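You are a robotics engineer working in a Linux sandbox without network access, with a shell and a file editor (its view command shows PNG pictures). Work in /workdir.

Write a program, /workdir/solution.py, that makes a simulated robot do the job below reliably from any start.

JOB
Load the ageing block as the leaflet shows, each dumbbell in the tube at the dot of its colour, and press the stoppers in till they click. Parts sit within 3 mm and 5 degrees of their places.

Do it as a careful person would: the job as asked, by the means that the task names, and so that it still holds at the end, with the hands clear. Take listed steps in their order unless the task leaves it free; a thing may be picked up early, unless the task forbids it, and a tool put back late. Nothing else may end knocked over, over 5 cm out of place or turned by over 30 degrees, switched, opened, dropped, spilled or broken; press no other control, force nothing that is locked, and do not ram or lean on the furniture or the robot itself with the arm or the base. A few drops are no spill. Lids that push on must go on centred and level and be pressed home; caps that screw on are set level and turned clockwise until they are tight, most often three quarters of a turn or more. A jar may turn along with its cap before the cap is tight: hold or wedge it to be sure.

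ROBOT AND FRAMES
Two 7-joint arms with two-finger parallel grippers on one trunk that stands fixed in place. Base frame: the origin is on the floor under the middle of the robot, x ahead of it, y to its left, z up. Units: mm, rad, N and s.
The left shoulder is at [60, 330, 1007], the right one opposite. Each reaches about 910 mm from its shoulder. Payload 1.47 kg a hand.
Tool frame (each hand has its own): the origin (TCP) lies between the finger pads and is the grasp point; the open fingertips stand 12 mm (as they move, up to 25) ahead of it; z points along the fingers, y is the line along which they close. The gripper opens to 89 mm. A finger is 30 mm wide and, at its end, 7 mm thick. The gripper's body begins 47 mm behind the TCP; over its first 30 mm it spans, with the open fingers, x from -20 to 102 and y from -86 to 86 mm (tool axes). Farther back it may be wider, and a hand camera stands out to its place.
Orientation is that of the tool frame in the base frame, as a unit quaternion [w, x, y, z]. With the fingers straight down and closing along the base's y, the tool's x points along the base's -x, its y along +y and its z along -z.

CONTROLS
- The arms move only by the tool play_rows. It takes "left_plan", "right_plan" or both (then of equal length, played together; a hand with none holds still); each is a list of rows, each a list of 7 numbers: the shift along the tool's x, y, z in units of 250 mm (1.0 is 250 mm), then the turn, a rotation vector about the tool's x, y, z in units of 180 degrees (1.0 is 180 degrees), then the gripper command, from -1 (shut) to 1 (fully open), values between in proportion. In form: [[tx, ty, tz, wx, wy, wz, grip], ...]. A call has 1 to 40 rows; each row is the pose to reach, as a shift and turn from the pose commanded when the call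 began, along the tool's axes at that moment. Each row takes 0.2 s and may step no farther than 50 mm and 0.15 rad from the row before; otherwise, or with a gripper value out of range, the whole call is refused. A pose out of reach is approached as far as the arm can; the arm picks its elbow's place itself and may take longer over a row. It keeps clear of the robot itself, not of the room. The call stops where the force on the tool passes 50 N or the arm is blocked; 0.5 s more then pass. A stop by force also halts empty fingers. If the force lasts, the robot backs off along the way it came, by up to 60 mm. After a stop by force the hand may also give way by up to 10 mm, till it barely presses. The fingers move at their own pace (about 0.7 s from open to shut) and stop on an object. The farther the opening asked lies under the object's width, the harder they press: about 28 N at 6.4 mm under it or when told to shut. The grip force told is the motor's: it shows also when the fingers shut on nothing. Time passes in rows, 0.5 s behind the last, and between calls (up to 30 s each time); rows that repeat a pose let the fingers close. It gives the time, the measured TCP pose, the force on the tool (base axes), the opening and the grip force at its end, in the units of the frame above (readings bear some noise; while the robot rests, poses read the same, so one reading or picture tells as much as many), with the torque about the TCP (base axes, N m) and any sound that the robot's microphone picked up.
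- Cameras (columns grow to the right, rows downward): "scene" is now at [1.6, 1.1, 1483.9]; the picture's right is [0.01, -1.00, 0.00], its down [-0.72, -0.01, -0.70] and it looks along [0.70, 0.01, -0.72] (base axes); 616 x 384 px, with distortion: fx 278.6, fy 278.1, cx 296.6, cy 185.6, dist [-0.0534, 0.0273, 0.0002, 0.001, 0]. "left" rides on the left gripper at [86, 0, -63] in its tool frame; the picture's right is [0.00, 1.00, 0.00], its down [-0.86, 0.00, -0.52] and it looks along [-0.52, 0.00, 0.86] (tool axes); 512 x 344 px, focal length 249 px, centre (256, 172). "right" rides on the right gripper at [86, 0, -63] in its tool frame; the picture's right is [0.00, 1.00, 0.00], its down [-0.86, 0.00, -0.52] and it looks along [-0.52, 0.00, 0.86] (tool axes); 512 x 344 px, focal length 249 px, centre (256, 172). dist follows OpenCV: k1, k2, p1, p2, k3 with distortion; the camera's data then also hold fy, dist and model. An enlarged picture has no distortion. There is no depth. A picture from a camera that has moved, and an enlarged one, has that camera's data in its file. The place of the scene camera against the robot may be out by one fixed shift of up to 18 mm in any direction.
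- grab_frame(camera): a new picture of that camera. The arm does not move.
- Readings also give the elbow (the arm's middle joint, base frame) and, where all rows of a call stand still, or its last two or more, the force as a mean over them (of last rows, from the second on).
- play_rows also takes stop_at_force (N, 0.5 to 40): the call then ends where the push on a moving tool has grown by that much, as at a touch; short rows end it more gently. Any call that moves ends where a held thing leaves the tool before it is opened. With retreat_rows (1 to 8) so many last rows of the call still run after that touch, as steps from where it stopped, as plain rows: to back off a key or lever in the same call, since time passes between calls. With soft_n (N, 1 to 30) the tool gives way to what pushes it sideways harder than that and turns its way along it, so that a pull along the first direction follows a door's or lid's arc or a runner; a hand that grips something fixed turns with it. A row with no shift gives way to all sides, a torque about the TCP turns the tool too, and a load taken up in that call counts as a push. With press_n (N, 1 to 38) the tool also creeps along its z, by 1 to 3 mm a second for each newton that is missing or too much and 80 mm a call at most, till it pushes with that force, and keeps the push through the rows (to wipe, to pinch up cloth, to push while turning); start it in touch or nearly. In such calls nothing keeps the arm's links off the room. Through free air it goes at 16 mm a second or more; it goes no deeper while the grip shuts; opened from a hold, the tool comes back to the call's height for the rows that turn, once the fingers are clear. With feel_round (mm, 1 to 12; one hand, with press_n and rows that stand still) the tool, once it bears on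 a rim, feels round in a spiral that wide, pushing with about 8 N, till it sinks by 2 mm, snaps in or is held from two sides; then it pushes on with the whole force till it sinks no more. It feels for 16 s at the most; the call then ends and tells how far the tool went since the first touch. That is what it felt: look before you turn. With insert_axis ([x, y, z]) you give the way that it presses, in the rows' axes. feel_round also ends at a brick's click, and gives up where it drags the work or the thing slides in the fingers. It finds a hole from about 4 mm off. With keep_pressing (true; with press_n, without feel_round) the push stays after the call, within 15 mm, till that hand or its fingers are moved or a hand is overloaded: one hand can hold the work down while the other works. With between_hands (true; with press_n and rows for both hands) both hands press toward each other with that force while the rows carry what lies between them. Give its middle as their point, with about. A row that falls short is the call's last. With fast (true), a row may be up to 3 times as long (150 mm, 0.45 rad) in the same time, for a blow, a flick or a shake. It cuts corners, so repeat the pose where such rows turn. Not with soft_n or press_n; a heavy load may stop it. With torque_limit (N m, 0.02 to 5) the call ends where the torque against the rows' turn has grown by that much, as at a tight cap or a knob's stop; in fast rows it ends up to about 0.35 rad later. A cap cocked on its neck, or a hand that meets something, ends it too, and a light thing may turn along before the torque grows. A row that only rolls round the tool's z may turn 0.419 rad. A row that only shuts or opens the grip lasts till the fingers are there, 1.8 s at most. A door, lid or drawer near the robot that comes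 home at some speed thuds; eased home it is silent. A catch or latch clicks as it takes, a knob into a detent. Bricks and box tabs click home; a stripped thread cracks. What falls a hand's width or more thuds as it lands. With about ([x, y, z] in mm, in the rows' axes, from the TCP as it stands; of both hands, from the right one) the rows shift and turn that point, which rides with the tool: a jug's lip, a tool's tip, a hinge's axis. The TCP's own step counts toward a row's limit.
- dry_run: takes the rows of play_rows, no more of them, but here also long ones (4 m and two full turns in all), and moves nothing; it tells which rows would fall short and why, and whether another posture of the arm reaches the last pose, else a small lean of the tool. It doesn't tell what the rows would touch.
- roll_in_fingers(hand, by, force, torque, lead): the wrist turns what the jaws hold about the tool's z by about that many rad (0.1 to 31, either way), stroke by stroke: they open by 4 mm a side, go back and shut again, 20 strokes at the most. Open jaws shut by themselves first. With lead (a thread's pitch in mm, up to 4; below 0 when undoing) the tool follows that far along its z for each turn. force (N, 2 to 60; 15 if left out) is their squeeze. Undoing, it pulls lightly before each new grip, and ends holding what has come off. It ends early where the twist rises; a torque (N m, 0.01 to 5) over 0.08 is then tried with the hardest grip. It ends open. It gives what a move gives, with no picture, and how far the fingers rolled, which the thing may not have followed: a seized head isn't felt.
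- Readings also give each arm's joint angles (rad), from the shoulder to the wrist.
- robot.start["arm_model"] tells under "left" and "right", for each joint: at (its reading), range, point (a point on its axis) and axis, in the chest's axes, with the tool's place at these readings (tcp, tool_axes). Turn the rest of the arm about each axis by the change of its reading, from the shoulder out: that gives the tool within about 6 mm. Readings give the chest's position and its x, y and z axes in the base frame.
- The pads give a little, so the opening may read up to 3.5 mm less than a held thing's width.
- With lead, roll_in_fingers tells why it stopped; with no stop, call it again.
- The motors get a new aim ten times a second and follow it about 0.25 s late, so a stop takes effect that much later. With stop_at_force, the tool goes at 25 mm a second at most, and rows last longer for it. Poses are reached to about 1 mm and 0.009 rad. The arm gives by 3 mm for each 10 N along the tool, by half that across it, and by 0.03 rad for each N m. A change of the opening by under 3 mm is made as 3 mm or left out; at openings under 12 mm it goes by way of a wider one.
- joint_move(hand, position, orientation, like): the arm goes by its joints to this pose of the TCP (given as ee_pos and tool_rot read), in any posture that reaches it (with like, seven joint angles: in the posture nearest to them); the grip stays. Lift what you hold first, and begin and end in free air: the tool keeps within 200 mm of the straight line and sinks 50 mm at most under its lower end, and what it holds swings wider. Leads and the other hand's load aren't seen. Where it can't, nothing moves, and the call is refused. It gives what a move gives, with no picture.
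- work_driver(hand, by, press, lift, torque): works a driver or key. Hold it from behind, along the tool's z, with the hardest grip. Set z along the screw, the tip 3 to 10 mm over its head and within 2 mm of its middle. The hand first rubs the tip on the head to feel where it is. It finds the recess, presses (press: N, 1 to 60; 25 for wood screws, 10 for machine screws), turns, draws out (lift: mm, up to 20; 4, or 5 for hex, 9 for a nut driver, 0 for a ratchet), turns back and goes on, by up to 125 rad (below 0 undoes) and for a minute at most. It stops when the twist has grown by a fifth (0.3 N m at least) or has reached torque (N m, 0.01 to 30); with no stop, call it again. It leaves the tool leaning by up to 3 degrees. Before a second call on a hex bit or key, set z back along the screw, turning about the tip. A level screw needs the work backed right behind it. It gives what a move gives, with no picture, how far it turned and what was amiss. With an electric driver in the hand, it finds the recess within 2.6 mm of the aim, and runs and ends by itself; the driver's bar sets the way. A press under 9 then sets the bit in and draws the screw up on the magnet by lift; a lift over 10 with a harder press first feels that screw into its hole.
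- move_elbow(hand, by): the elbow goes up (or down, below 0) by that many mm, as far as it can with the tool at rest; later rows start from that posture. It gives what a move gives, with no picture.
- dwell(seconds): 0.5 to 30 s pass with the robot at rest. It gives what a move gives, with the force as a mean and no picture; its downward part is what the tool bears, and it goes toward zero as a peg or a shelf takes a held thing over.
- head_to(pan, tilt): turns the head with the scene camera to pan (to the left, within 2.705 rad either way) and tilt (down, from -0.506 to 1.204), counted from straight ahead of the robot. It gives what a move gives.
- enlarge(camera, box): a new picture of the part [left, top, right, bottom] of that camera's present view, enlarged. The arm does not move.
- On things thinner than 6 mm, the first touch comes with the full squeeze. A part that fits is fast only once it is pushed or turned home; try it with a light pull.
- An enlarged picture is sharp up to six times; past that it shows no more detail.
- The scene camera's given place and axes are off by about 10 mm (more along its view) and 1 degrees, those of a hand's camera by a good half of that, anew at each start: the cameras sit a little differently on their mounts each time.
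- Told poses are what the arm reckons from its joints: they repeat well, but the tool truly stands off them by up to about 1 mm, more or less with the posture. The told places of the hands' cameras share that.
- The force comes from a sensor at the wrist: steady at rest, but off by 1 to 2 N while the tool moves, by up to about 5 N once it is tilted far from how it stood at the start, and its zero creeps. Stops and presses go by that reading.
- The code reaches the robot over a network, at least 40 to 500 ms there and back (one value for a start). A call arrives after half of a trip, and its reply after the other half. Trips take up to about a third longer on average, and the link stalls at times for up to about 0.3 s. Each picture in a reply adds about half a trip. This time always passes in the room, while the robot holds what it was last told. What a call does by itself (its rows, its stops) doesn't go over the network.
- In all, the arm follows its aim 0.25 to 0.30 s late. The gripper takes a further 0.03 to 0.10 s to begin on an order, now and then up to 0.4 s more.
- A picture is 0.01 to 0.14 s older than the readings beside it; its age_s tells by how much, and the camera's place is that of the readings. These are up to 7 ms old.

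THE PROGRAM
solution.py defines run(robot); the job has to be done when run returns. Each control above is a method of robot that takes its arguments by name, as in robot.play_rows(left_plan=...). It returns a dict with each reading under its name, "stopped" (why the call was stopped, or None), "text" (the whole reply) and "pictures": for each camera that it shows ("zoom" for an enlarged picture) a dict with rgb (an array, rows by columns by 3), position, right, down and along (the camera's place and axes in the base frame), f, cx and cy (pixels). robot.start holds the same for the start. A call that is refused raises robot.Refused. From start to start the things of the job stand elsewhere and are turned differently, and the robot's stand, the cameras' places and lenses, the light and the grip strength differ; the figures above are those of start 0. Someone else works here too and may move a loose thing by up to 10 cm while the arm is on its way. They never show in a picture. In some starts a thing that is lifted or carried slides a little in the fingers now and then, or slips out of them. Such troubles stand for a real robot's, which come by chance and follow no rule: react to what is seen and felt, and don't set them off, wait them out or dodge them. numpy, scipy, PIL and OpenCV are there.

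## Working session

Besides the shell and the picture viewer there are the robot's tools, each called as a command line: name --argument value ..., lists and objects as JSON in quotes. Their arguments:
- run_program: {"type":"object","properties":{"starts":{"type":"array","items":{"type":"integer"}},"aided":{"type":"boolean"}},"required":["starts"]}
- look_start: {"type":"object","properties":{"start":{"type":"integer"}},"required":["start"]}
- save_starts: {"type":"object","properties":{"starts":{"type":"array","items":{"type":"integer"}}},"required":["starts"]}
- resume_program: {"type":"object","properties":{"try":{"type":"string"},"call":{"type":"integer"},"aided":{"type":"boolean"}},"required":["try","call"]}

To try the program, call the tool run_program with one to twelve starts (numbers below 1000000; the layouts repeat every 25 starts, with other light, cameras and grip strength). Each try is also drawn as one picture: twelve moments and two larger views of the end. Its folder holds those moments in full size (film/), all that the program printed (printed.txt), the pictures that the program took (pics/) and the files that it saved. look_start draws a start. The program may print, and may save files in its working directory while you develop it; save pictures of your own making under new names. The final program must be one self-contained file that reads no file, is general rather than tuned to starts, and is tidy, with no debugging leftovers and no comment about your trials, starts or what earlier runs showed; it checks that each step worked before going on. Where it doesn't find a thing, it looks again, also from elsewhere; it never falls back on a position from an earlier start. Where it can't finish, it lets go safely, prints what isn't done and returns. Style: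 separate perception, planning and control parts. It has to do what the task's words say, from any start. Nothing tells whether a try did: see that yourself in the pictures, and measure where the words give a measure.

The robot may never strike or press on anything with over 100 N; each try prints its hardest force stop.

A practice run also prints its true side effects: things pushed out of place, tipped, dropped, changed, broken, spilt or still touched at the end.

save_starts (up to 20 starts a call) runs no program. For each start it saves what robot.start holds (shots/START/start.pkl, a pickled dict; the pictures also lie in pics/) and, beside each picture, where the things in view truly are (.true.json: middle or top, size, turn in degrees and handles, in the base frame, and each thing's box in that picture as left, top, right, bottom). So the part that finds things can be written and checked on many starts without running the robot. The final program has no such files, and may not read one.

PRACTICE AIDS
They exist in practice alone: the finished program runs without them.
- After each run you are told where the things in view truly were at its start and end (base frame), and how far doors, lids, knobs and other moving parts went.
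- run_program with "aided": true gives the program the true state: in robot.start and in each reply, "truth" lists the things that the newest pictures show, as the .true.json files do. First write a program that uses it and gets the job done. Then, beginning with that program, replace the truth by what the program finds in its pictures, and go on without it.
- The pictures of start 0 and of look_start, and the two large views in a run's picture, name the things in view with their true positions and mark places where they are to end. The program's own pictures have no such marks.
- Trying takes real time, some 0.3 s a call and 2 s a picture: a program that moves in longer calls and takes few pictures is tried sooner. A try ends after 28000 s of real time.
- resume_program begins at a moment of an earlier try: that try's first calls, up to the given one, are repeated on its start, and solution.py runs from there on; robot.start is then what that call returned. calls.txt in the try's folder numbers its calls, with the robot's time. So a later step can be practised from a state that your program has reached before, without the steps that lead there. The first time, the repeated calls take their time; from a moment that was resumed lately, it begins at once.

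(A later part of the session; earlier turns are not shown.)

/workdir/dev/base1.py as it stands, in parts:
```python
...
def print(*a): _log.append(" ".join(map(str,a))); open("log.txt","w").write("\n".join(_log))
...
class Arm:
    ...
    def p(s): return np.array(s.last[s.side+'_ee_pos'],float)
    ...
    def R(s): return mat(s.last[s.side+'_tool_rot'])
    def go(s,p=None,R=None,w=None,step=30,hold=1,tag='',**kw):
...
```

View /workdir/pics/s.png

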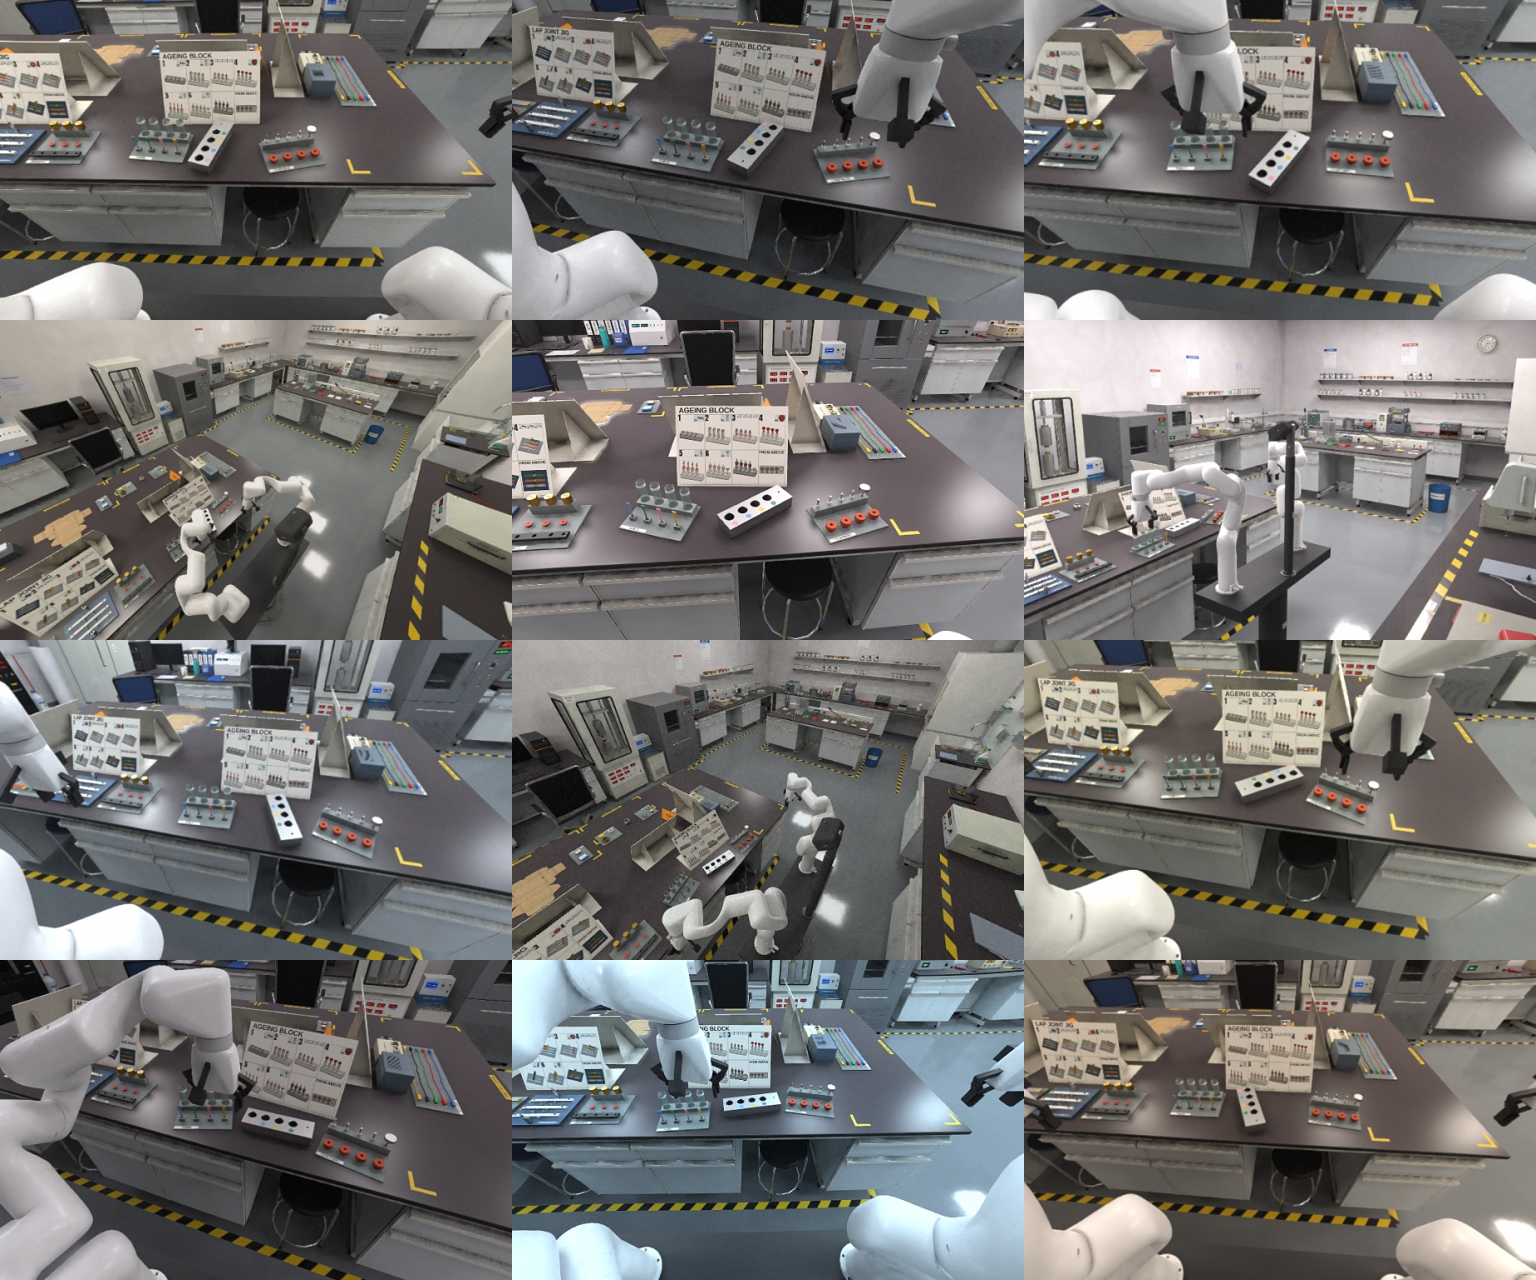

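```bash
mkdir -p /workdir/src; cd /workdir; cat > src/a_head.py <<'E'
import itertools
from dataclasses import dataclass, field

import cv2
import numpy as np
from scipy import ndimage
from scipy.optimize import least_squares, linear_sum_assignment
from scipy.spatial.transform import Rotation

UP = np.array([0.0, 0.0, 1.0])
SIDES = ("left", "right")


def turn(vector):
    return Rotation.from_rotvec(vector).as_matrix()


def turn_vector(matrix):
    return Rotation.from_matrix(matrix).as_rotvec()


def level(angle):
    """Horizontal unit vector(s) at an angle from the base's x axis."""
    return np.stack([np.cos(angle), np.sin(angle), np.zeros_like(angle)], axis=-1)


def wrapped(angle, period=2 * np.pi):
    return (angle + period / 2) % period - period / 2


def flat_distance(a, b):
    return np.linalg.norm((np.asarray(a) - b)[..., :2], axis=-1)


@dataclass(frozen=True)
class Pose:
    position: np.ndarray
    axes: np.ndarray

    def shifted(self, shift):
        return Pose(self.position + shift, self.axes)

    def at_height(self, height):
        return self.shifted((height - self.position[2]) * UP)

    def towards(self, other, share):
        swing = turn_vector(self.axes.T @ other.axes)
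        return Pose(self.position + share * (other.position - self.position), self.axes @ turn(share * swing))


@dataclass(frozen=True)
class Kind:
    """Sizes of one kind of part; heights are those of its top over the bench."""
    name: str
    width: float
    length: float
    stock_height: float
    placed_height: float
    grip_depths: tuple


TUBE = Kind("tube", 30, 100, 108, 108, (30, 22, 16))
DUMBBELL = Kind("dumbbell", 12.3, 75, 83, 86.5, (8,))
STOPPER = Kind("stopper", 34, 26, 34, 122.5, (11, 9))
VENT = Kind("vent pipe", 7, 65, 76, 159.5, (17,))
THERMOMETER = Kind("thermometer", 36, 73, 82, 82, (10, 8))

BLOCK_SIZE = np.array([250.0, 80.0, 50.0])
HOLES = np.array([[x, 8.0, 0.0] for x in (-98, -48, 2, 52)])
DOTS = HOLES - [0, 34, 0]
SMALL_HOLE = np.array([103.3, 8.0, 0.0])
E
cat > src/c_plan.py <<'E'


# ------------------------------------------------------------------ planning

SHOULDERS = {"left": np.array([60.0, 330.0, 1007.0]), "right": np.array([60.0, -330.0, 1007.0])}
ARM_SPAN, WRIST_LENGTH, WRIST_OFFSET = 648.8, 247.0, 76.0
PAD_HALF_WIDTH = 15.0
TILTS = np.radians([12, 22, 31, 40, 48, 55, 62, 68, 74])
HEADINGS = np.radians(np.arange(-130, 131, 5.0))


def tool_axes(heading, tilt):
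    """Fingers lean from straight down towards the heading and close along a level line."""
    along = np.sin(tilt) * level(heading) - np.cos(tilt) * UP
    top = np.cos(tilt) * level(heading) + np.sin(tilt) * UP
    return np.column_stack([top, np.cross(along, top), along])


def finger_length(opening):
    """How far the fingertips stand ahead of the TCP."""
    return 55 * np.sqrt(1 - (opening / 110 - 0.149) ** 2) - 30


def grip_offset(width, depth, tilt):
    """The TCP against an upright part's top, (ahead, up), with the pads' low corner `depth` under that top."""
    tip = finger_length(width)
    corner_ahead = tip * np.sin(tilt) - PAD_HALF_WIDTH * np.cos(tilt)
    corner_below = tip * np.cos(tilt) + PAD_HALF_WIDTH * np.sin(tilt)
    return -max(corner_ahead, -5.0), corner_below - depth


def hand_outline(opening, tilt):
    """Rows (ahead, up, inner, outer) from the TCP that trace the hand, grown by the room it needs."""
    gap, tip = opening / 2, finger_length(opening)
    boxes = [(-15, 15, tip - 9, tip, gap, gap + 7), (-15, 15, tip - 40, tip - 9, gap, gap + 14),
             (-17, 17, tip - 52, tip - 40, gap - 4, gap + 26), (-17, 17, tip - 64, tip - 52, gap - 8, gap + 40),
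             (-17, 17, tip - 90, tip - 64, 0, gap + 53), (-23, 106, -77, -44, 0, 57), (-44, 106, -115, -74, 0, 60),
             (-52, 52, -200, -115, 0, 60), (-75, 75, -300, -200, 0, 75)]
    rows = []
    for x0, x1, z0, z1, inner, outer in boxes:
        share = np.linspace(0, 1, 13)
        x = np.r_[np.full(13, x0), x0 + share * (x1 - x0), np.full(13, x1)]
        z = np.r_[z0 + share * (z1 - z0), np.full(13, z1), z0 + share * (z1 - z0)]
        rows.append(np.column_stack([x * np.cos(tilt) + z * np.sin(tilt), x * np.sin(tilt) - z * np.cos(tilt),
                                     np.full(39, inner), np.full(39, outer)]))
    return np.vstack(rows)


def reach_margin(side, positions, headings, tilt):
    """How much farther the arm could stretch with the TCP at these places."""
    along = np.sin(tilt) * level(headings) - np.cos(tilt) * UP
    wrist = positions - WRIST_LENGTH * along - SHOULDERS[side]
    axial = (wrist * along).sum(-1)
    radial = np.sqrt(np.maximum((wrist ** 2).sum(-1) - axial ** 2, 0))
    return ARM_SPAN - np.hypot(radial - WRIST_OFFSET, axial)


@dataclass
class Obstacles:
    """Upright columns (x, y, top, radius) on the bench, and the leaflet that leans back behind the block."""
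    columns: np.ndarray
    bench: float
    leaflet: np.ndarray

    def clearance(self, positions, headings, tilt, opening):
        ahead, up, inner, outer = hand_outline(opening, tilt).T
        forward, sideways = level(headings), level(headings + np.pi / 2)
        height = positions[:, 2:] + up
        room = height.min(1) - self.bench - 14
        for column in self.columns:
            offset = column[:3] - positions
            along = (offset * forward).sum(1)[:, None] - ahead
            across = abs((offset * sideways).sum(1))[:, None]
            beside = np.hypot(along, np.maximum(np.maximum(inner - across, across - outer), 0)) - column[3]
            room = np.minimum(room, np.maximum(beside, height - column[2]).min(1))
        x = positions[:, :1] + forward[:, :1] * ahead + abs(sideways[:, :1]) * outer
        y = positions[:, 1:2] + forward[:, 1:2] * ahead
        before = self.leaflet[0] + 0.6 * (height - self.bench) - x
        return np.minimum(room, np.maximum(before, abs(y - self.leaflet[1]) - outer - 270).min(1))


@dataclass(frozen=True)
class Stop:
    """A place where the hand has to hold a part's top, and what limits the hand there."""
    top: np.ndarray
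    rise: float
    opening: float
    obstacles: Obstacles
    headings: np.ndarray = field(default_factory=lambda: HEADINGS)


@dataclass(frozen=True)
class Grasp:
    side: str
    tilt: float
    offset: tuple
    headings: tuple
    cost: float

    def pose(self, top, heading):
        return Pose(top + self.offset[0] * level(heading) + self.offset[1] * UP, tool_axes(heading, self.tilt))


def heading_costs(side, stop, tilt, offset):
    """A cost for each heading at a stop: 100 and more where the hand can't go."""
    positions = stop.top + offset[0] * level(stop.headings) + offset[1] * UP
    reach = np.minimum(reach_margin(side, positions, stop.headings, tilt),
                       reach_margin(side, positions + stop.rise * UP, stop.headings, tilt) + 8)
    room = np.full(len(positions), -9.0)
    near = reach > -30
    if near.any():
        room[near] = stop.obstacles.clearance(positions[near], stop.headings[near], tilt, stop.opening)
    outward = stop.top - SHOULDERS[side]
    askew = abs(wrapped(stop.headings - np.arctan2(outward[1], outward[0])))
    cost = np.maximum(45 - reach, 0) ** 2 / 100 + np.maximum(5 - room, 0) ** 2 + askew ** 2
    return cost + 100 * ((reach < 10) | (room < 1) | (askew > np.radians(115)))


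def plan_grasps(width, depths, stops, sides=SIDES):
    """Ways to hold a part so that the hand reaches all stops and clears what stands there, best first."""
    grasps = []
    for side, tilt, (rank, depth) in itertools.product(sides, TILTS, enumerate(depths)):
        offset = grip_offset(width, depth, tilt)
        costs = [heading_costs(side, stop, tilt, offset) for stop in stops]
        headings = tuple(stop.headings[cost.argmin()] for stop, cost in zip(stops, costs))
        total = sum(cost.min() for cost in costs) + 2 * rank + 8 * (tilt - np.radians(35)) ** 2
        grasps.append(Grasp(side, tilt, offset, headings, total))
    return sorted(grasps, key=lambda grasp: grasp.cost)
E
cat > dev/t_plan.py <<'E'
import pickle,sys,time
for f in ('a_head','c_plan'): exec(open(f'/workdir/src/{f}.py').read())
L=pickle.load(open('/workdir/dev/layouts.pkl','rb'))
def layout(s):
    if s<12:
        by=L[s];b=by['ageing block'][0];B=np.array([*b['centre'][:2],880.]);yaw=np.radians(b['yaw'])
        T=np.array([t['centre'] for t in by['ageing tube']]).mean(0);ty=np.radians(by['ageing tube'][0]['yaw'])
        V=np.array([t['centre'] for t in by['vent pipe']]).mean(0);vy=np.radians(by['vent pipe'][0]['yaw']);V=V+22*level(vy)
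    else:
        r=np.random.default_rng(s);B=np.array([r.uniform(600,690),r.uniform(-70,170),880.]);yaw=r.uniform(-np.pi,np.pi)
        T=np.array([r.uniform(640,745),B[1]+r.uniform(230,325),0]);ty=np.radians(r.uniform(-115,-65))
        V=np.array([r.uniform(650,750),B[1]-r.uniform(230,320),0]);vy=np.radians(r.uniform(-115,-65))
    row=lambda c,a,p,n,z:[np.array([*(c+level(a)*p*(k-(n-1)/2))[:2],830.+z]) for k in range(n)]
    S={TUBE:row(T,ty,54,4,108),DUMBBELL:row(T+79*level(ty-np.pi/2),ty,54,4,83),STOPPER:row(V+76*level(vy-np.pi/2),vy,54,4,34),VENT:row(V,vy,44,5,76)[:4],THERMOMETER:row(V,vy,44,5,82)[4:]}
    return B,yaw,ty,S
def run(s,verbose):
    B,yaw,ty,S=layout(s);R=turn(yaw*UP)
    far=B[0]+125*abs(np.cos(yaw))+40*abs(np.sin(yaw));leaf=np.array([max(far+12,745),B[1]])
    cols={(k,i):[*p,k.width/2] for k in S for i,p in enumerate(S[k])}
    fixed=[[*(B+R@[x,0,0]),42] for x in range(-90,91,30)]+[[*p[:2],868,22] for p in S[VENT]+S[THERMOMETER]+S[TUBE]]
    bad=[]
    for k in S:
        H=[B+R@h for h in (HOLES if k is not THERMOMETER else [SMALL_HOLE])]
        sh=SHOULDERS['left' if k in(TUBE,DUMBBELL) else 'right']
        order=sorted(range(len(H)),key=lambda i:-flat_distance(H[i],sh));left=list(range(len(H)));out=[]
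        for j in order:
            best=None
            for i in (left if k is not DUMBBELL else [[2,0,3,1][j]]):
                ob=Obstacles(np.array([c for key,c in cols.items() if key!=(k,i) and key[1]!=j+10]+fixed),830.,leaf)
                top=np.array([*H[j][:2],830+k.placed_height])
                if k is DUMBBELL:
                    top[2]=938+2+8
                    st=[Stop(S[k][i],115,26,ob,wrapped(np.array([ty+np.pi/2]))),Stop(top,80,22,ob,wrapped(yaw+np.array([1,-1])*np.pi/2))]
                else:
                    rise={TUBE:(115,115),STOPPER:(120,40),VENT:(150,80),THERMOMETER:(60,60)}[k]
                    st=[Stop(S[k][i],rise[0],k.width+10,ob),Stop(top,rise[1],k.width+4,ob)]
                g=plan_grasps(k.width,k.grip_depths,st)[0]
                if best is None or g.cost<best[0].cost-.5: best=(g,i,top)
                if g.cost<5: break
            g,i,top=best;left.remove(i);del cols[k,i]
            if k is not DUMBBELL: cols[k,j+10]=[*top,k.width/2]
            out.append(f"{j}{g.side[0]} t{np.degrees(g.tilt):.0f} h{np.degrees(g.headings[0]):.0f}>{np.degrees(g.headings[1]):.0f} c{g.cost:.0f}")
            if g.cost>=100: bad.append((k.name,j,round(g.cost)))
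        if verbose: print('  ',k.name[:5],' | '.join(out))
    print(s,B[:2].round(),round(np.degrees(yaw)),bad,flush=True)
if __name__=='__main__':
    for s in eval(sys.argv[1]): run(s,len(sys.argv)>2)
E
time python3 dev/t_plan.py "range(12)" v
```

```text
   tube 3l t31 h-5>-15 c0 | 2l t31 h-5>-15 c0 | 1l t31 h-5>-15 c0 | 0l t31 h-5>-15 c0
   dumbb 3l t62 h-5>72 c15 | 2l t31 h-5>72 c2 | 1l t31 h-5>72 c2 | 0l t31 h-5>72 c2
   stopp 3l t31 h-45>-15 c0 | 2l t31 h-45>-15 c0 | 1l t31 h-45>-15 c0 | 0l t40 h-45>-15 c0
   vent  3l t31 h-30>-15 c0 | 2l t31 h-35>-15 c0 | 1l t40 h-35>-15 c0 | 0l t48 h-70>-15 c1
   therm 0r t74 h10>80 c19
0 [656. 165.] -18 []
   tube 0l t31 h0>-15 c0 | 1l t31 h0>-15 c0 | 2l t31 h0>-15 c0 | 3l t31 h0>-15 c0
   dumbb 0r t74 h0>71 c160 | 1l t68 h0>71 c17 | 2l t31 h0>71 c2 | 3l t31 h0>71 c2
   stopp 0l t31 h-40>-15 c0 | 1l t31 h-40>-15 c0 | 2l t40 h-40>-15 c0 | 3r t40 h5>20 c0
   vent  0l t31 h-35>-15 c0 | 1r t40 h20>35 c0 | 2r t40 h15>40 c0 | 3l t55 h-50>-15 c1
   therm 0r t40 h10>10 c0
1 [658. 159.] 161 [('dumbbell', 0, 160)]
   tube 3l t31 h5>-25 c0 | 2l t31 h5>-25 c0 | 1l t31 h5>-25 c0 | 0l t31 h-5>-25 c0
   dumbb 3l t55 h7>62 c13 | 2r t48 h7>62 c1 | 1l t31 h7>62 c2 | 0l t31 h7>62 c2
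   stopp 3l t40 h-45>-25 c0 | 2l t40 h-45>-25 c0 | 1l t40 h-45>-25 c0 | 0r t40 h5>10 c0
   vent  3r t31 h20>30 c0 | 2r t31 h15>35 c0 | 1r t31 h10>40 c0 | 0r t22 h50>45 c1
   therm 0r t62 h5>95 c3
2 [600.  51.] -28 []
   tube 0l t31 h-5>-25 c0 | 1l t31 h-5>-25 c0 | 2l t31 h-5>-25 c0 | 3l t31 h-5>-25 c0
   dumbb 0r t74 h-5>68 c131 | 1l t68 h-5>-112 c150 | 2r t68 h-5>68 c4 | 3l t31 h-5>-112 c2
   stopp 0l t40 h-40>-25 c0 | 1l t40 h-40>-25 c0 | 2l t40 h-40>-25 c0 | 3r t40 h5>15 c0
   vent  0r t40 h20>25 c0 | 1r t31 h15>30 c0 | 2r t31 h10>30 c0 | 3r t31 h65>35 c1
   therm 0r t40 h5>5 c0
3 [661.  46.] 158 [('dumbbell', 0, 131), ('dumbbell', 1, 150)]
   tube 3l t40 h-15>-35 c0 | 2l t31 h-15>-35 c0 | 1l t31 h-15>-35 c0 | 0l t31 h-15>-35 c0
   dumbb 3l t74 h-18>32 c10 | 2l t48 h-18>32 c2 | 1l t31 h-18>32 c1 | 0l t31 h-18>32 c1
   stopp 3l t40 h-50>-35 c0 | 2l t48 h-50>-30 c0 | 1r t48 h-5>-5 c1 | 0r t31 h-10>70 c0
   vent  3r t31 h5>20 c0 | 2r t31 h5>25 c0 | 1r t31 h0>30 c0 | 0r t48 h-65>35 c2
   therm 0r t48 h-10>85 c2
4 [664. -54.] -58 []
   tube 3l t31 h5>-30 c0 | 2l t40 h5>-55 c0 | 1l t40 h5>-55 c0 | 0l t40 h-5>-55 c1
   dumbb 3l t31 h5>5 c0 | 2l t31 h5>5 c0 | 1l t31 h5>5 c0 | 0l t31 h5>5 c0
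   stopp 0l t31 h-45>-15 c0 | 1l t40 h-45>-40 c0 | 2r t40 h5>55 c0 | 3r t40 h0>55 c0
   vent  0r t40 h15>35 c0 | 1r t31 h15>35 c0 | 2r t31 h10>30 c0 | 3r t48 h-55>25 c2
   therm 0r t40 h0>65 c1
5 [677.  44.] -85 []
   tube 0l t31 h5>-20 c0 | 1l t40 h5>-10 c0 | 2l t40 h5>-10 c0 | 3l t40 h-5>-10 c0
   dumbb 0l t40 h4>-70 c1 | 1l t31 h4>-70 c1 | 2l t31 h4>-70 c1 | 3l t31 h4>-70 c0
   stopp 0r t40 h20>30 c0 | 1r t31 h15>30 c0 | 2r t31 h15>30 c0 | 3r t31 h5>30 c0
   vent  0r t40 h15>30 c0 | 1r t31 h10>30 c0 | 2r t31 h10>30 c0 | 3r t31 h45>30 c1
   therm 0r t31 h0>30 c0
6 [650.  25.] -160 []
   tube 3l t31 h15>-25 c0 | 2l t40 h10>-75 c1 | 1l t22 h10>25 c1 | 0l t22 h0>25 c1
   dumbb 3l t31 h12>-15 c0 | 2l t31 h12>-15 c0 | 1l t31 h12>-15 c0 | 0l t31 h12>-15 c0
   stopp 0l t40 h-50>-15 c0 | 1r t40 h35>40 c0 | 2r t40 h35>35 c0 | 3r t40 h5>35 c0
   vent  0l t31 h-35>-15 c0 | 1r t31 h15>40 c0 | 2r t31 h10>35 c0 | 3r t22 h45>35 c1
   therm 0r t40 h5>50 c0
7 [627.  96.] -105 []
   tube 0l t31 h15>-25 c0 | 1l t40 h15>-25 c0 | 2l t40 h10>-25 c0 | 3l t40 h5>-25 c0
   dumbb 0l t40 h12>36 c1 | 1l t31 h12>36 c1 | 2l t31 h12>36 c1 | 3l t31 h12>36 c1
   stopp 0r t31 h25>30 c0 | 3r t31 h20>40 c0 | 1l t40 h-40>-20 c0 | 2l t40 h-45>-20 c0
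   vent  0r t40 h20>30 c0 | 3l t40 h-35>-15 c0 | 1r t40 h15>35 c0 | 2r t31 h45>40 c1
   therm 0l t40 h-45>-25 c0
8 [668. 140.] 126 []
   tube 3l t31 h20>-20 c0 | 2l t40 h20>-60 c1 | 1l t40 h15>-60 c1 | 0l t40 h5>-60 c1
   dumbb 3l t31 h19>0 c0 | 2l t31 h19>0 c0 | 1l t31 h19>0 c0 | 0l t31 h19>0 c0
   stopp 0r t40 h30>45 c0 | 1r t40 h30>50 c0 | 2r t40 h30>50 c0 | 3r t40 h15>50 c0
   vent  0l t31 h-30>-10 c0 | 1l t31 h-35>-15 c0 | 2l t40 h-35>-20 c0 | 3r t31 h55>35 c1
   therm 0r t40 h10>60 c0
9 [644. 140.] -90 []
   tube 3l t31 h5>-30 c0 | 2l t40 h5>-50 c0 | 1l t40 h0>-50 c0 | 0l t40 h-10>-50 c0
   dumbb 3l t31 h4>9 c1 | 2l t31 h4>9 c1 | 1l t31 h4>9 c0 | 0l t31 h4>9 c0
   stopp 0r t31 h25>35 c0 | 1r t40 h30>60 c0 | 2r t40 h30>60 c1 | 3r t40 h0>60 c0
   vent  0r t31 h10>35 c0 | 1r t31 h10>30 c0 | 2r t31 h5>30 c0 | 3r t22 h40>25 c1
   therm 0r t40 h-5>70 c1
10 [653.  -4.] -81 []
   tube 0l t31 h0>-10 c0 | 1l t31 h0>-5 c0 | 2l t40 h0>-10 c0 | 3l t40 h0>-10 c0
   dumbb 0l t40 h0>-71 c1 | 1l t31 h0>-71 c1 | 2l t31 h0>-71 c1 | 3l t31 h0>-71 c1
   stopp 0l t40 h-50>-10 c0 | 1l t40 h-50>-15 c0 | 2l t40 h-50>-15 c0 | 3r t31 h5>35 c0
   vent  0l t48 h-35>-10 c0 | 1r t48 h15>35 c0 | 2r t40 h10>40 c0 | 3r t31 h60>40 c1
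   therm 0r t31 h0>40 c0
11 [666. 151.] -161 []
real	1m1.970s
user	1m0.178s
sys	0m1.686s
```

```bash
cd /workdir; cat > src/d_ctrl.py <<'E'


# ------------------------------------------------------------------- control

FULL_OPENING = 88.8
READY_POSTURE = [0.0, -0.3, 0.0, 1.3, 0.0, 1.0, 0.0]
MOUNT = Pose(np.array([86.0, 0.0, -63.5]), np.array([[0, -0.8563, -0.5165], [1, 0, 0], [0, -0.5165, 0.8563]]))


class Arm:
    """One arm with its gripper: moves in base coordinates and keeps the latest readings."""

    def __init__(self, robot, side):
        self.robot, self.side = robot, side
        self.note(robot.start)
        self.grip = self.opening

    def note(self, reply):
        w, x, y, z = reply[f"{self.side}_tool_rot"]
        self.pose = Pose(np.array(reply[f"{self.side}_ee_pos"], float), Rotation.from_quat([x, y, z, w]).as_matrix())
        self.force = np.array(reply.get(f"{self.side}_mean force", reply[f"{self.side}_contact_force"]), float)
        self.opening = reply[f"{self.side}_opening"]
        self.text = reply.get("text", "")
        self.stopped = reply.get("stopped")

    def rows(self, path):
        command = float(np.clip(2 * self.grip / FULL_OPENING - 1, -1, 1))
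        return [[*(self.pose.axes.T @ (pose.position - self.pose.position) / 250).tolist(),
                 *(turn_vector(self.pose.axes.T @ pose.axes) / np.pi).tolist(), command] for pose in path]

    def play(self, path, **options):
        self.note(self.robot.play_rows(**{f"{self.side}_plan": self.rows(path)}, **options))
        return not self.stopped and "out of reach" not in self.text

    def move(self, *poses, step=35.0, **options):
        """Goes through the poses on straight lines; False if the arm was stopped or fell short."""
        for number in range(len(poses)):
            path, last = [], self.pose
            pose = poses[number]
            angle = np.linalg.norm(turn_vector(last.axes.T @ pose.axes))
            count = int(max(np.linalg.norm(pose.position - last.position) / step, angle / 0.13)) + 1
            path += [last.towards(pose, (k + 1) / count) for k in range(count)]
            if not self.play(path, **options):
                return False
        return True

    def settle(self, pose, within=0.3):
        """Takes up what the arm stands off a pose."""
        for _ in range(3):
            if (np.linalg.norm(pose.position - self.pose.position) < within
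                    and np.linalg.norm(turn_vector(self.pose.axes.T @ pose.axes)) < 0.004):
                break
            self.move(pose)

    def set_grip(self, opening):
        self.grip = opening
        self.play([self.pose])

    def rest_force(self):
        self.play([self.pose] * 3)
        return self.force

    def unfold(self, pose):
        x, y, z, w = Rotation.from_matrix(pose.axes).as_quat().tolist()
        self.note(self.robot.joint_move(hand=self.side, position=pose.position.tolist(), orientation=[w, x, y, z],
                                        like=READY_POSTURE))
E
cat > dev/dbg.py <<'E'
import pickle,time
np.set_printoptions(precision=1,suppress=True,linewidth=220)
_say=print
_logf=open('log.txt','w')
def log(*a): _logf.write(' '.join(map(str,a))+'\n');_logf.flush()
E
cat > dev/tjob.py <<'E'

NAMES={TUBE:'ageing tube',DUMBBELL:'small dumbbell',STOPPER:'stopper',VENT:'vent pipe',THERMOMETER:'dial thermometer'}
SN=[]
class T:
    def __init__(s,robot):
        s.r=robot;s.arms={k:Arm(robot,k) for k in SIDES};s.active=None;s.cols={}
    def zoom(s,arm,X,size=80,tag=None):
        c=(np.array(X)-arm.pose.position-arm.pose.axes@MOUNT.position)@(arm.pose.axes@MOUNT.axes)
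        u=c[:2]/c[2]*248.7+[256,172];h=min(max(size/2/c[2]*248.7,29),170);u=np.clip(u,[h*1.488,h],[512-h*1.488,344-h])
        r=s.r.enlarge(camera=arm.side,box=[float(v) for v in (u[0]-h*1.488,u[1]-h,u[0]+h*1.488,u[1]+h)])
        if tag: SN.append(dict(tag=tag,side=arm.side,pic=r['pictures']['zoom'],pose=(arm.pose.position,arm.pose.axes),truth=r['truth'],w=arm.opening))
        return r['truth']
    def near(s,arm,name,X,size=80,tag=None):
        t=[t for t in s.zoom(arm,X,size,tag) if t['name']==name]
        return min(t,key=lambda t:np.linalg.norm(np.array(t['centre'])-X)) if t else None
    def park(s,side): return Pose(np.array([430,380 if side=='left' else -380,1170.]),tool_axes(0.,np.radians(31)))
    def use(s,side):
        if s.active not in (None,side):
            a=s.arms[s.active];a.move(a.pose.towards(s.park(s.active),.15).at_height(max(1070,a.pose.position[2])),s.park(s.active))
        s.active=side;return s.arms[side]
    def survey(s):
        for k in SIDES: s.arms[k].unfold(s.park(k))
        seen={}
        for side,ys in (('left',(420,200)),('right',(-100,-300))):
            a=s.use(side)
            for y in ys:
                a.move(Pose(np.array([580,y,1170.]),tool_axes(0.,np.radians(31))))
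                for dy in (-120,0,120):
                    for t in s.zoom(a,[660,y+dy,870],260): seen[(t['name'],*t['centre'])]=t
        s.stock={k:[np.array([*t['centre'][:2],830.+k.stock_height]) for t in sorted(seen.values(),key=lambda t:-t['centre'][1]) if t['name']==n and t['centre'][1]<620] for k,n in NAMES.items()}
        s.ty=np.radians([t['yaw'] for t in seen.values() if t['name']=='small dumbbell'][0])
        s.B=None;s.block([t for t in seen.values() if t['name']=='ageing block'][0])
        log({k.name:len(v) for k,v in s.stock.items()},s.B,np.degrees(s.yaw))
        for k in s.stock:
            for i,p in enumerate(s.stock[k]): s.cols[k,i]=[*p,k.width/2]
    def block(s,t):
        B=np.array([*t['centre'][:2],880.])
        if s.B is not None and flat_distance(B,s.B)>1.5: log('!! BLOCK MOVED',s.B,B,t['yaw'])
        s.B=B;s.yaw=np.radians(t['yaw']);s.R=turn(s.yaw*UP)
    def ob(s,skip):
        far=s.B[0]+125*abs(np.cos(s.yaw))+40*abs(np.sin(s.yaw))
        fixed=[[*(s.B+s.R@[x,0,0]),42] for x in range(-90,91,30)]+[[*p[:2],868,22] for p in s.stock[VENT]+s.stock[THERMOMETER]+s.stock[TUBE]]
        return Obstacles(np.array([c for key,c in s.cols.items() if key not in skip]+fixed),830.,np.array([max(far+12,745),s.B[1]]))
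    def carry(s,a,pose,z):
        if not a.move(a.pose.at_height(z),pose.at_height(z)): log('  carry short',a.stopped,a.text[:150])
    def held(s,a,k,g,tag):
        top=a.pose.position-g.offset[0]*level(np.arctan2(-a.pose.axes[0,1],a.pose.axes[1,1]))-g.offset[1]*UP
        c=top-k.length/2*UP;t=s.near(a,NAMES[k],c,110,tag)
        d=np.array(t['centre'])-c if t else None
        log('   held',tag,d,t and t['tilt'],'w',a.opening,'!! SLIP' if t is None or abs(d).max()>2.5 or t['tilt']>1 else '')
        return d
    def transfer(s,k,j,left,mode='edge'):
        H=s.B+s.R@(HOLES[j] if k is not THERMOMETER else SMALL_HOLE)
        best=None;width=k.width if mode=='edge' else 3.;depths=k.grip_depths
        if k is DUMBBELL: depths=(s.depth,)
        for i in left:
            ob=s.ob([(k,i)]+[(kk,j+10) for kk in NAMES if k is not THERMOMETER])
            top=np.array([*H[:2],830+k.placed_height])
            if k is DUMBBELL:
                top[2]=938+s.gap+depths[0];o=np.pi/2 if mode=='edge' else 0
                st=[Stop(s.stock[k][i],115,26,ob,wrapped(s.ty+o+np.array([0,np.pi]))),Stop(top,80,22,ob,wrapped(s.yaw+o+np.array([0,np.pi])))]
            else:
                rise={TUBE:(115,115),STOPPER:(120,40),VENT:(150,80),THERMOMETER:(60,60)}[k]
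                st=[Stop(s.stock[k][i],rise[0],k.width+10,ob),Stop(top,rise[1],k.width+4,ob)]
            g=plan_grasps(width,depths,st)[0]
            if best is None or g.cost<best[0].cost-.5: best=(g,i,top)
            if g.cost<5: break
        g,i,top=best
        if g.cost>=100 and k is DUMBBELL and not s.flip:
            s.flip=True;return s.transfer(k,j,left,'face' if mode=='edge' else 'edge')
        s.flip=False;left.remove(i)
        log(k.name,j,mode if k is DUMBBELL else '',f"{g.side} t{np.degrees(g.tilt):.0f} h{np.degrees(g.headings[0]):.0f}>{np.degrees(g.headings[1]):.0f} c{g.cost:.0f}")
        a=s.use(g.side);src=s.stock[k][i]
        clear=max(c[2] for c in s.cols.values())+14
        z=clear+k.length+g.offset[1]
        a.grip=k.width+12
        s.carry(a,g.pose(src,g.headings[0]),max(z,1040));a.move(g.pose(src,g.headings[0]).shifted(70*UP))
        t=s.near(a,NAMES[k],src-k.length/2*UP,130,'pick '+k.name)
        if flat_distance(t['centre'],src)>1.5: log('!! MOVED',src,t)
        src=np.array([*t['centre'][:2],src[2]]);P=g.pose(src,g.headings[0])
        a.move(P.shifted(25*UP));a.settle(P.shifted(25*UP));ok=a.move(P,step=8,stop_at_force=5);a.settle(P)
        e=a.pose.position-P.position;a.set_grip(k.width-4 if k is STOPPER else max(width-7,0));log('   grip',ok,e,a.opening,a.force)
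        del s.cols[k,i]
        a.move(P.shifted(30*UP),step=10);a.move(P.at_height(z));s.held(a,k,g,'lifted '+k.name)
        Q=g.pose(top,g.headings[1])
        if not a.move(Q.at_height(z)): log('  short',a.text[:150])
        bt=s.near(a,'ageing block',H,130)
        if bt: s.block(bt)
        H=s.B+s.R@(HOLES[j] if k is not THERMOMETER else SMALL_HOLE)
        if k in (DUMBBELL,STOPPER,VENT):
            t=s.near(a,NAMES[STOPPER if k is VENT else TUBE],H+40*UP,100);H=np.array(t['centre'],float)
        top=np.array([*H[:2],top[2]]);Q=g.pose(top,g.headings[1])
        mouth={TUBE:880,DUMBBELL:938,STOPPER:938,VENT:952.5,THERMOMETER:880}[k]
        A=Q.at_height(mouth+k.length+g.offset[1]+6)
        a.move(A);a.settle(A);d=s.held(a,k,g,'over '+k.name)
        if d is not None and 1.6<abs(d[:2]).max()<15: Q=Q.shifted(-d*[1,1,0]);a.move(A.shifted(-d*[1,1,0]))
        ok=a.move(Q.shifted(1.0*UP if k is STOPPER else 0),step=8,stop_at_force=4)
        if k is DUMBBELL: a.settle(Q);a.rest_force();s.held(a,k,g,'drop')
        log('   in',ok,a.pose.position-Q.position,turn_vector(a.pose.axes@Q.axes.T)*1e3,a.force)
        a.set_grip(width+(9 if k is DUMBBELL else 5))
        a.move(a.pose.shifted(25*UP),step=10)
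        if k is STOPPER: s.press(a,g,top)
        a.move(a.pose.shifted(20*UP))
        t=s.near(a,NAMES[k],np.array([*H[:2],830+k.placed_height-k.length/2]),130,'placed '+k.name)
        log('   placed',t and (np.array(t['centre'])-[*H[:2],830+k.placed_height-k.length/2],t['tilt'],t['yaw']))
        if k is DUMBBELL: s.res.append(f"{mode} t{np.degrees(g.tilt):.0f}:{t and t['tilt']}")
        else: s.cols[k,j+10]=[*top,k.width/2]
        if k in (STOPPER,VENT):
            t=s.near(a,NAMES[DUMBBELL],np.array([*H[:2],879]),130);log('   dumbbell',t and t['tilt']);s.res.append(f"{k.name[0]}{j}:{t and t['tilt']}")
    def press(s,a,g,top):
        a.set_grip(14)
        tip=finger_length(14);ahead=tip*np.sin(g.tilt)-15*np.cos(g.tilt);below=tip*np.cos(g.tilt)+15*np.sin(g.tilt)
        P=Pose(top-ahead*level(g.headings[1])+(below+3)*UP,tool_axes(g.headings[1],g.tilt))
        a.move(P);a.settle(P);zero=a.rest_force();z0=a.pose.position[2]
        shift=-5*UP;side=np.zeros(3);total=np.zeros(3);last=np.zeros(3)
        for n in range(14):
            a.play([a.pose.shifted(shift*.5),a.pose.shifted(shift)]+[a.pose.shifted(shift)]*2);f=a.force-zero;total+=shift
            log('     press',shift,f,a.pose.position-P.position,'snap' in a.text)
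            if 'snap' in a.text or f[2]>32: break
            down=3.5
            side=side*.0+(total*[1,1,0]+.5*f*[1,1,0])*down/max(-total[2]-2,3.5)
            shift=side+.5*f*[1,1,0]-down*UP
        s.res.append('snap%.0f'%f[2] if 'snap' in a.text else 'NOSNAP')
        a.play([a.pose.shifted(-total*k/8) for k in range(1,9)])
    def run(s):
        s.res=[];s.flip=False
        s.survey();rng=np.random.default_rng(int(abs(s.r.start['left_ee_pos'][0]*10+s.r.start['pictures']['left']['position'][0]*100)))
        s.depth,s.gap=8,2
        for k in KINDS:
            n=len(s.stock[k]);left=list(range(n))
            sh=SHOULDERS['left' if k in(TUBE,DUMBBELL) else 'right']
            for j in sorted(range(n),key=lambda i:-flat_distance(s.B+s.R@HOLES[i],sh)):
                s.transfer(k,j,left if k is not DUMBBELL else [[2,0,3,1][j]],('edge','face')[j%2] if k is DUMBBELL else 'edge')
        s.use('left');s.use('right');s.use('left')
KINDS=list(NAMES)
def run(robot):
    t=T(robot)
    try: t.run()
    finally:
        _say(*getattr(t,'res',[]));pickle.dump(SN,open('data.pkl','wb'))
E
cat src/a_head.py dev/dbg.py src/c_plan.py src/d_ctrl.py dev/tjob.py > solution.py; python3 -c "import ast;ast.parse(open('solution.py').read())"
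```

```text
(no output)
```

run_program --starts '[9]' --aided true

```text
start 9: the program ran to its end; ended at 624 s after 538 calls; force stops 1, the hardest at 58 N; side effects: ta stopper1 on the floor; ta vent2 on the floor; ta vent3 on the floor; ta thermometer on the floor; picture: runs/012_start9/film.png
truly, at the start (base frame, mm): ageing block middle [644.0, 140.0, 855.0], turned -90.0 degrees; ageing tube middle [652.0, 520.0, 888.0], turned -71.0 degrees; small dumbbell middle [612.0, 392.0, 875.0], turned -71.0 degrees; vent pipe middle [695.0, -49.0, 873.0], turned -102.0 degrees; ageing tube middle [669.0, 469.0, 888.0], turned -71.0 degrees; small dumbbell middle [577.0, 494.0, 875.0], turned -71.0 degrees; vent pipe middle [686.0, -92.0, 873.0], turned -102.0 degrees; ageing tube middle [687.0, 418.0, 888.0], turned -71.0 degrees; small dumbbell middle [630.0, 341.0, 875.0], turned -71.0 degrees; vent pipe middle [677.0, -135.0, 873.0], turned -102.0 degrees; ageing tube middle [704.0, 367.0, 888.0], turned -71.0 degrees; small dumbbell middle [594.0, 443.0, 875.0], turned -71.0 degrees; vent pipe middle [668.0, -178.0, 873.0], turned -102.0 degrees; dial thermometer middle [659.0, -222.0, 875.0], turned -102.0 degrees; stopper middle [619.0, -42.0, 851.0], turned -102.0 degrees; stopper middle [608.0, -95.0, 851.0], turned -102.0 degrees
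truly, at the end (base frame, mm): ageing block middle [644.0, 140.0, 855.0], turned -90.0 degrees; ageing tube middle [652.0, 88.0, 888.0], turned -136.0 degrees; small dumbbell middle [640.0, 179.0, 899.0], turned -71.0 degrees; vent pipe middle [510.0, 204.0, 862.0], turned -87.0 degrees; ageing tube middle [772.0, 187.0, 845.0], turned -173.0 degrees; small dumbbell middle [715.0, 210.0, 855.0], turned -89.0 degrees; vent pipe middle [562.0, 179.0, 838.0], turned -110.0 degrees; ageing tube middle [731.0, 190.0, 845.0], turned 8.0 degrees; small dumbbell middle [620.0, 153.0, 881.0], turned -153.0 degrees; vent pipe middle [343.0, 197.0, 8.0], turned -84.0 degrees; ageing tube middle [665.0, 207.0, 895.0], turned 15.0 degrees; small dumbbell middle [655.0, 86.0, 879.0], turned -113.0 degrees; vent pipe middle [202.0, 206.0, 8.0], turned 79.0 degrees; dial thermometer middle [115.0, -424.0, 11.0], turned 142.0 degrees; stopper middle [510.0, 204.0, 843.0], turned -69.0 degrees; stopper middle [1475.0, 194.0, 16.0], turned -23.0 degrees
face t31:0 edge t31:9 face t31:2 edge t31:51 NOSNAP s0:62 NOSNAP s1:67 v0:90 v1:90 v2:90 v3:90
```

```bash
cd /workdir; head -120 runs/012_start9/log.txt
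```

```text
{'tube': 4, 'dumbbell': 4, 'stopper': 2, 'vent pipe': 4, 'thermometer': 1} [644. 140. 880.] -90.0
tube 3  left t31 h20>-20 c0
   grip True [ 0.5 -0.7 -1. ] 30.0 [-0.4  0.3  0.4]
   held lifted tube [-0.7 -0.3  0.5] 0 w 30.0 
   held over tube [-1.4  1.7  0.2] 0 w 30.0 
   in False [-0.1  0.6 39.3] [-2.  -1.8 -6.2] [-0.1  0.5  0.2]
   placed (array([0., 0., 0.]), 0, -113.0)
tube 2  left t40 h15>-60 c1
   grip True [ 0.3  0.  -0.1] 30.0 [-0.2  0.6  1.6]
   held lifted tube [ 8.   2.9 -1.5] 0 w 30.0 !! SLIP
   held over tube [ 3.6 -7.5 -0.9] 0 w 30.0 !! SLIP
   in False [ 0.  -0.2 43.2] [ 7.6  2.7 -3.2] [0.  0.3 1.2]
   placed (array([ -1., -49.,   0.]), 0, -113.0)
tube 1  left t40 h20>-60 c1
   grip True [0.2 0.1 0.8] 30.0 [-0.1  0.4  0.4]
   held lifted tube [ 8.2  2.6 -0.7] 1 w 30.0 !! SLIP
   held over tube [ 3.  -6.9 -0.3] 1 w 30.0 !! SLIP
   in False [-0.1 -0.2 43. ] [-4.8  0.4 -0.3] [0.1 0.6 0.9]
   placed (array([ 87.,   4., -43.]), 90, 8.0)
tube 0  left t40 h5>-60 c1
   grip True [-0.2  0.5  0.4] 29.6 [-0.2  0.6  0.6]
   held lifted tube [ 9.   0.8 -0.7] 1 w 29.6 !! SLIP
   held over tube [ 4.1 -8.3 -0.6] 1 w 29.6 !! SLIP
   in False [ 1.1  0.2 42.6] [ 2.1  0.7 -4.7] [0.  0.8 1.2]
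   placed (array([ 18., -41.,   7.]), 90, -159.0)
dumbbell 3 face left t31 h-71>-90 c4
   grip True [-0.1  0.1 -0.3] 3.2 [0.2 0.2 0.9]
   held lifted dumbbell [-0.5  0.5  0.2] 1 w 2.8 
   held over dumbbell [-0.6  0.4 -0.3] 0 w 2.8 
   held drop [-0.1 -0.1  0. ] 0 w 2.8 
   in True [0.1 0.5 0.5] [-4.5 -2.1 -2.3] [0.4 0.1 0.7]
   placed (array([0., 0., 0.]), 0, -90.0)
dumbbell 2 edge left t31 h19>0 c0
   grip True [-0.1  1.1  0.1] 12.4 [-0.1  0.3  0.5]
   held lifted dumbbell [-0.4 -0.3  0.4] 1 w 12.4 
   held over dumbbell [ 0.2  0.2 -0.2] 1 w 12.4 
   held drop [  6.    0.2 -28.8] 12 w 14.0 !! SLIP
   in False [-1.  -0.2 -2.7] [-1.4  8.9 -2.5] [-3.9 -1.1 16.4]
   placed (array([4., 0., 0.]), 9, -91.0)
dumbbell 1 face left t31 h-71>-90 c4
   grip True [-0.6 -0.2 -0.1] 3.2 [0.2 0.3 0.5]
   held lifted dumbbell [-0.8  0.1  0.8] 0 w 2.8 
   held over dumbbell [0.2 0.5 0.3] 1 w 2.8 
   held drop [1.5 0.5 9.6] 3 w 3.2 !! SLIP
   in False [ 1.5 -1.1 26.9] [-12.  -30.7   5.6] [ 1.3  1.4 37. ]
   placed (array([ 5.,  0., 68.]), 2, -89.0)
dumbbell 0 edge left t31 h19>0 c0
   grip True [-0.5  0.5 -0.4] 12.4 [-0.1  0.3  0.5]
   held lifted dumbbell [-0.2 -0.2  0.3] 1 w 12.4 
   held over dumbbell [-0.5 -0.3  0.1] 1 w 12.4 
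   held drop [-14.5  -0.4   6.4] 28 w 12.4 !! SLIP
   in False [0.5 0.4 0.1] [3.9 2.6 1.1] [-0.1  0.2  0.4]
   placed (array([-15.,  -3.,  27.]), 51, -84.0)
stopper 0  right t40 h30>45 c0
   grip True [-0.1 -0.4  0.2] 32.0 [1.4 0.5 0.6]
   held lifted stopper [7.9 4.7 0.3] 1 w 32.0 !! SLIP
   held over stopper [6.2 5.7 0.1] 2 w 32.0 !! SLIP
   in True [-0.3 -0.1  0.5] [ 1.   1.  -3.3] [1.5 0.1 0.7]
     press [-0. -0. -5.] [ 0.  -0.1  0.2] [ 1.  -0.6 -5.9] False
     press [ 0.  -0.1 -3.5] [ 0.  -0.2 -0.1] [ 0.  -0.7 -9.4] False
     press [ 0.  -0.3 -3.5] [ 0.  -0.3 -0.2] [  0.1  -0.6 -12.6] False
     press [ 0.  -0.3 -3.5] [-0.1 -0.2 -0.1] [  0.5  -1.6 -15.9] False
     press [-0.  -0.3 -3.5] [-0.1 -0.2 -0.1] [  0.5  -1.7 -19.7] False
     press [-0.1 -0.3 -3.5] [-0.2 -0.2 -0.2] [  0.9  -1.5 -24. ] False
     press [-0.1 -0.4 -3.5] [-0.1 -0.2 -0.3] [ -0.2  -2.5 -26.9] False
     press [-0.1 -0.4 -3.5] [-0.3  0.  -0.4] [  0.1  -2.6 -30.4] False
     press [-0.2 -0.3 -3.5] [-0.  -0.1 -0.2] [  0.2  -2.6 -33.7] False
     press [-0.1 -0.3 -3.5] [-0.1 -0.2 -0.2] [ -0.4  -3.6 -37.2] False
     press [-0.1 -0.4 -3.5] [-0.1 -0.1 -0.3] [ -0.3  -3.8 -40.6] False
     press [-0.1 -0.4 -3.5] [-0.2 -0.3 -0.1] [ -0.1  -3.9 -44.3] False
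     press [-0.1 -0.4 -3.5] [ 0.  -0.4  2.9] [  0.6  -5.1 -45.4] False
     press [-0.1 -0.6 -3.5] [0.3 0.2 5.4] [  0.6  -5.3 -45.6] False
   placed (array([-156. ,   -4. ,  -96.5]), 180, -69.0)
   dumbbell 62
stopper 1  right t48 h25>55 c0
   grip True [-0.  -0.1  0.7] 32.4 [1.6 0.6 0.2]
   held lifted stopper [14.8  8.2  0.1] 1 w 32.4 !! SLIP
   held over stopper [10.  15.1  2.2] 1 w 32.4 !! SLIP
   in True [0.2 1.  1.8] [ 0.8 -1.5 -4.6] [1.6 0.8 0.1]
     press [-0. -0. -5.] [ 0.2 -0.1  0.2] [ 0.4  0.2 -5.3] False
     press [ 0.2 -0.1 -3.5] [ 0.1 -0.1  0.2] [ 0.3  0.5 -8.6] False
     press [ 0.2 -0.1 -3.5] [-0.1 -0.   0.2] [  0.1   0.5 -12.1] False
     press [ 0.1 -0.1 -3.5] [-0.  -0.1  0. ] [  0.2   0.3 -15.4] False
     press [ 0.1 -0.1 -3.5] [-0.2 -0.1  0.1] [  0.2   0.2 -19.1] False
     press [ 0.  -0.1 -3.5] [ 0.1 -0.1  0. ] [  0.4   0.2 -22.2] False
     press [ 0.2 -0.1 -3.5] [ 0.1  0.1 -0.1] [  1.6   0.3 -26.2] False
     press [ 0.2 -0.  -3.5] [ 0.1  0.1 -0.2] [  1.3   0.2 -30. ] False
     press [ 0.2 -0.1 -3.5] [ 0.1  0.1 -0.1] [  1.3  -0.  -33.2] False
     press [ 0.2 -0.  -3.5] [ 0.1  0.1 -0. ] [  1.5  -0.  -36.9] False
     press [ 0.2  0.  -3.5] [ 0.1  0.  -0.1] [  1.5   0.3 -40.5] False
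     press [ 0.2 -0.1 -3.5] [0.2 0.  0. ] [  1.5   0.2 -43.9] False
     press [ 0.2 -0.1 -3.5] [ 0.1  0.1 -0.3] [  2.4  -0.2 -47.2] False
     press [ 0.2 -0.  -3.5] [-0.3 -0.3  2.7] [  2.5   0.2 -48. ] False
   placed (array([-155. ,   -3. ,  -96.5]), 180, -69.0)
   dumbbell 67
vent pipe 0  left t31 h-30>-10 c0
   grip True [-0.1 -0.3 -0.2] 6.8 [0.2 0.5 0.7]
   held lifted vent pipe [-0.2  0.  -0.1] 0 w 6.8 
   held over vent pipe [-0.1  0.6 -0.8] 1 w 6.8 
   in True [-0.4 -0.3 -0.3] [-3.5 -5.6  5.3] [0.  0.7 0.5]
   placed (array([ -1.,   1., -95.]), 0, -86.0)
   dumbbell 90
vent pipe 1  left t31 h-35>-15 c0
   grip True [ 0.  -0.5  0.5] 6.8 [0.4 0.3 0.8]
   held lifted vent pipe [ 0.6 -0.1  0.4] 0 w 6.8 
   held over vent pipe [ 0.   0.  -1.2] 0 w 6.8 
   in True [ 0.4 -0.1 -0.1] [ 1.5 -6.3 -1.7] [0.1 0.3 0.5]
   placed (array([ -1.,   1., -94.]), 0, -86.0)
   dumbbell 90
vent pipe 2  left t40 h-35>-20 c0
   grip True [-0.4  0.  -0.2] 6.8 [0.4 0.7 0.7]
   held lifted vent pipe [ 7.9 -5.5  1.1] 1 w 6.8 !! SLIP
   held over vent pipe [ 8.8 -3.1 -0.5] 0 w 6.8 !! SLIP
   in True [-0.1 -0.2 -0. ] [ 2.7 -3.  -0.6] [0.7 0.7 0.5]
   placed (array([  0.,   0., -95.]), 0, -87.0)
   dumbbell 90
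vent pipe 3  right t31 h50>35 c0
   grip True [-0.1 -0.2 -0.5] 6.8 [ 2.3 -0.1 -0.3]
   held lifted vent pipe [-1.3 -0.8  0.2] 1 w 6.8 
   held over vent pipe [-3.6  1.2 -0.2] 1 w 6.8 !! SLIP
```

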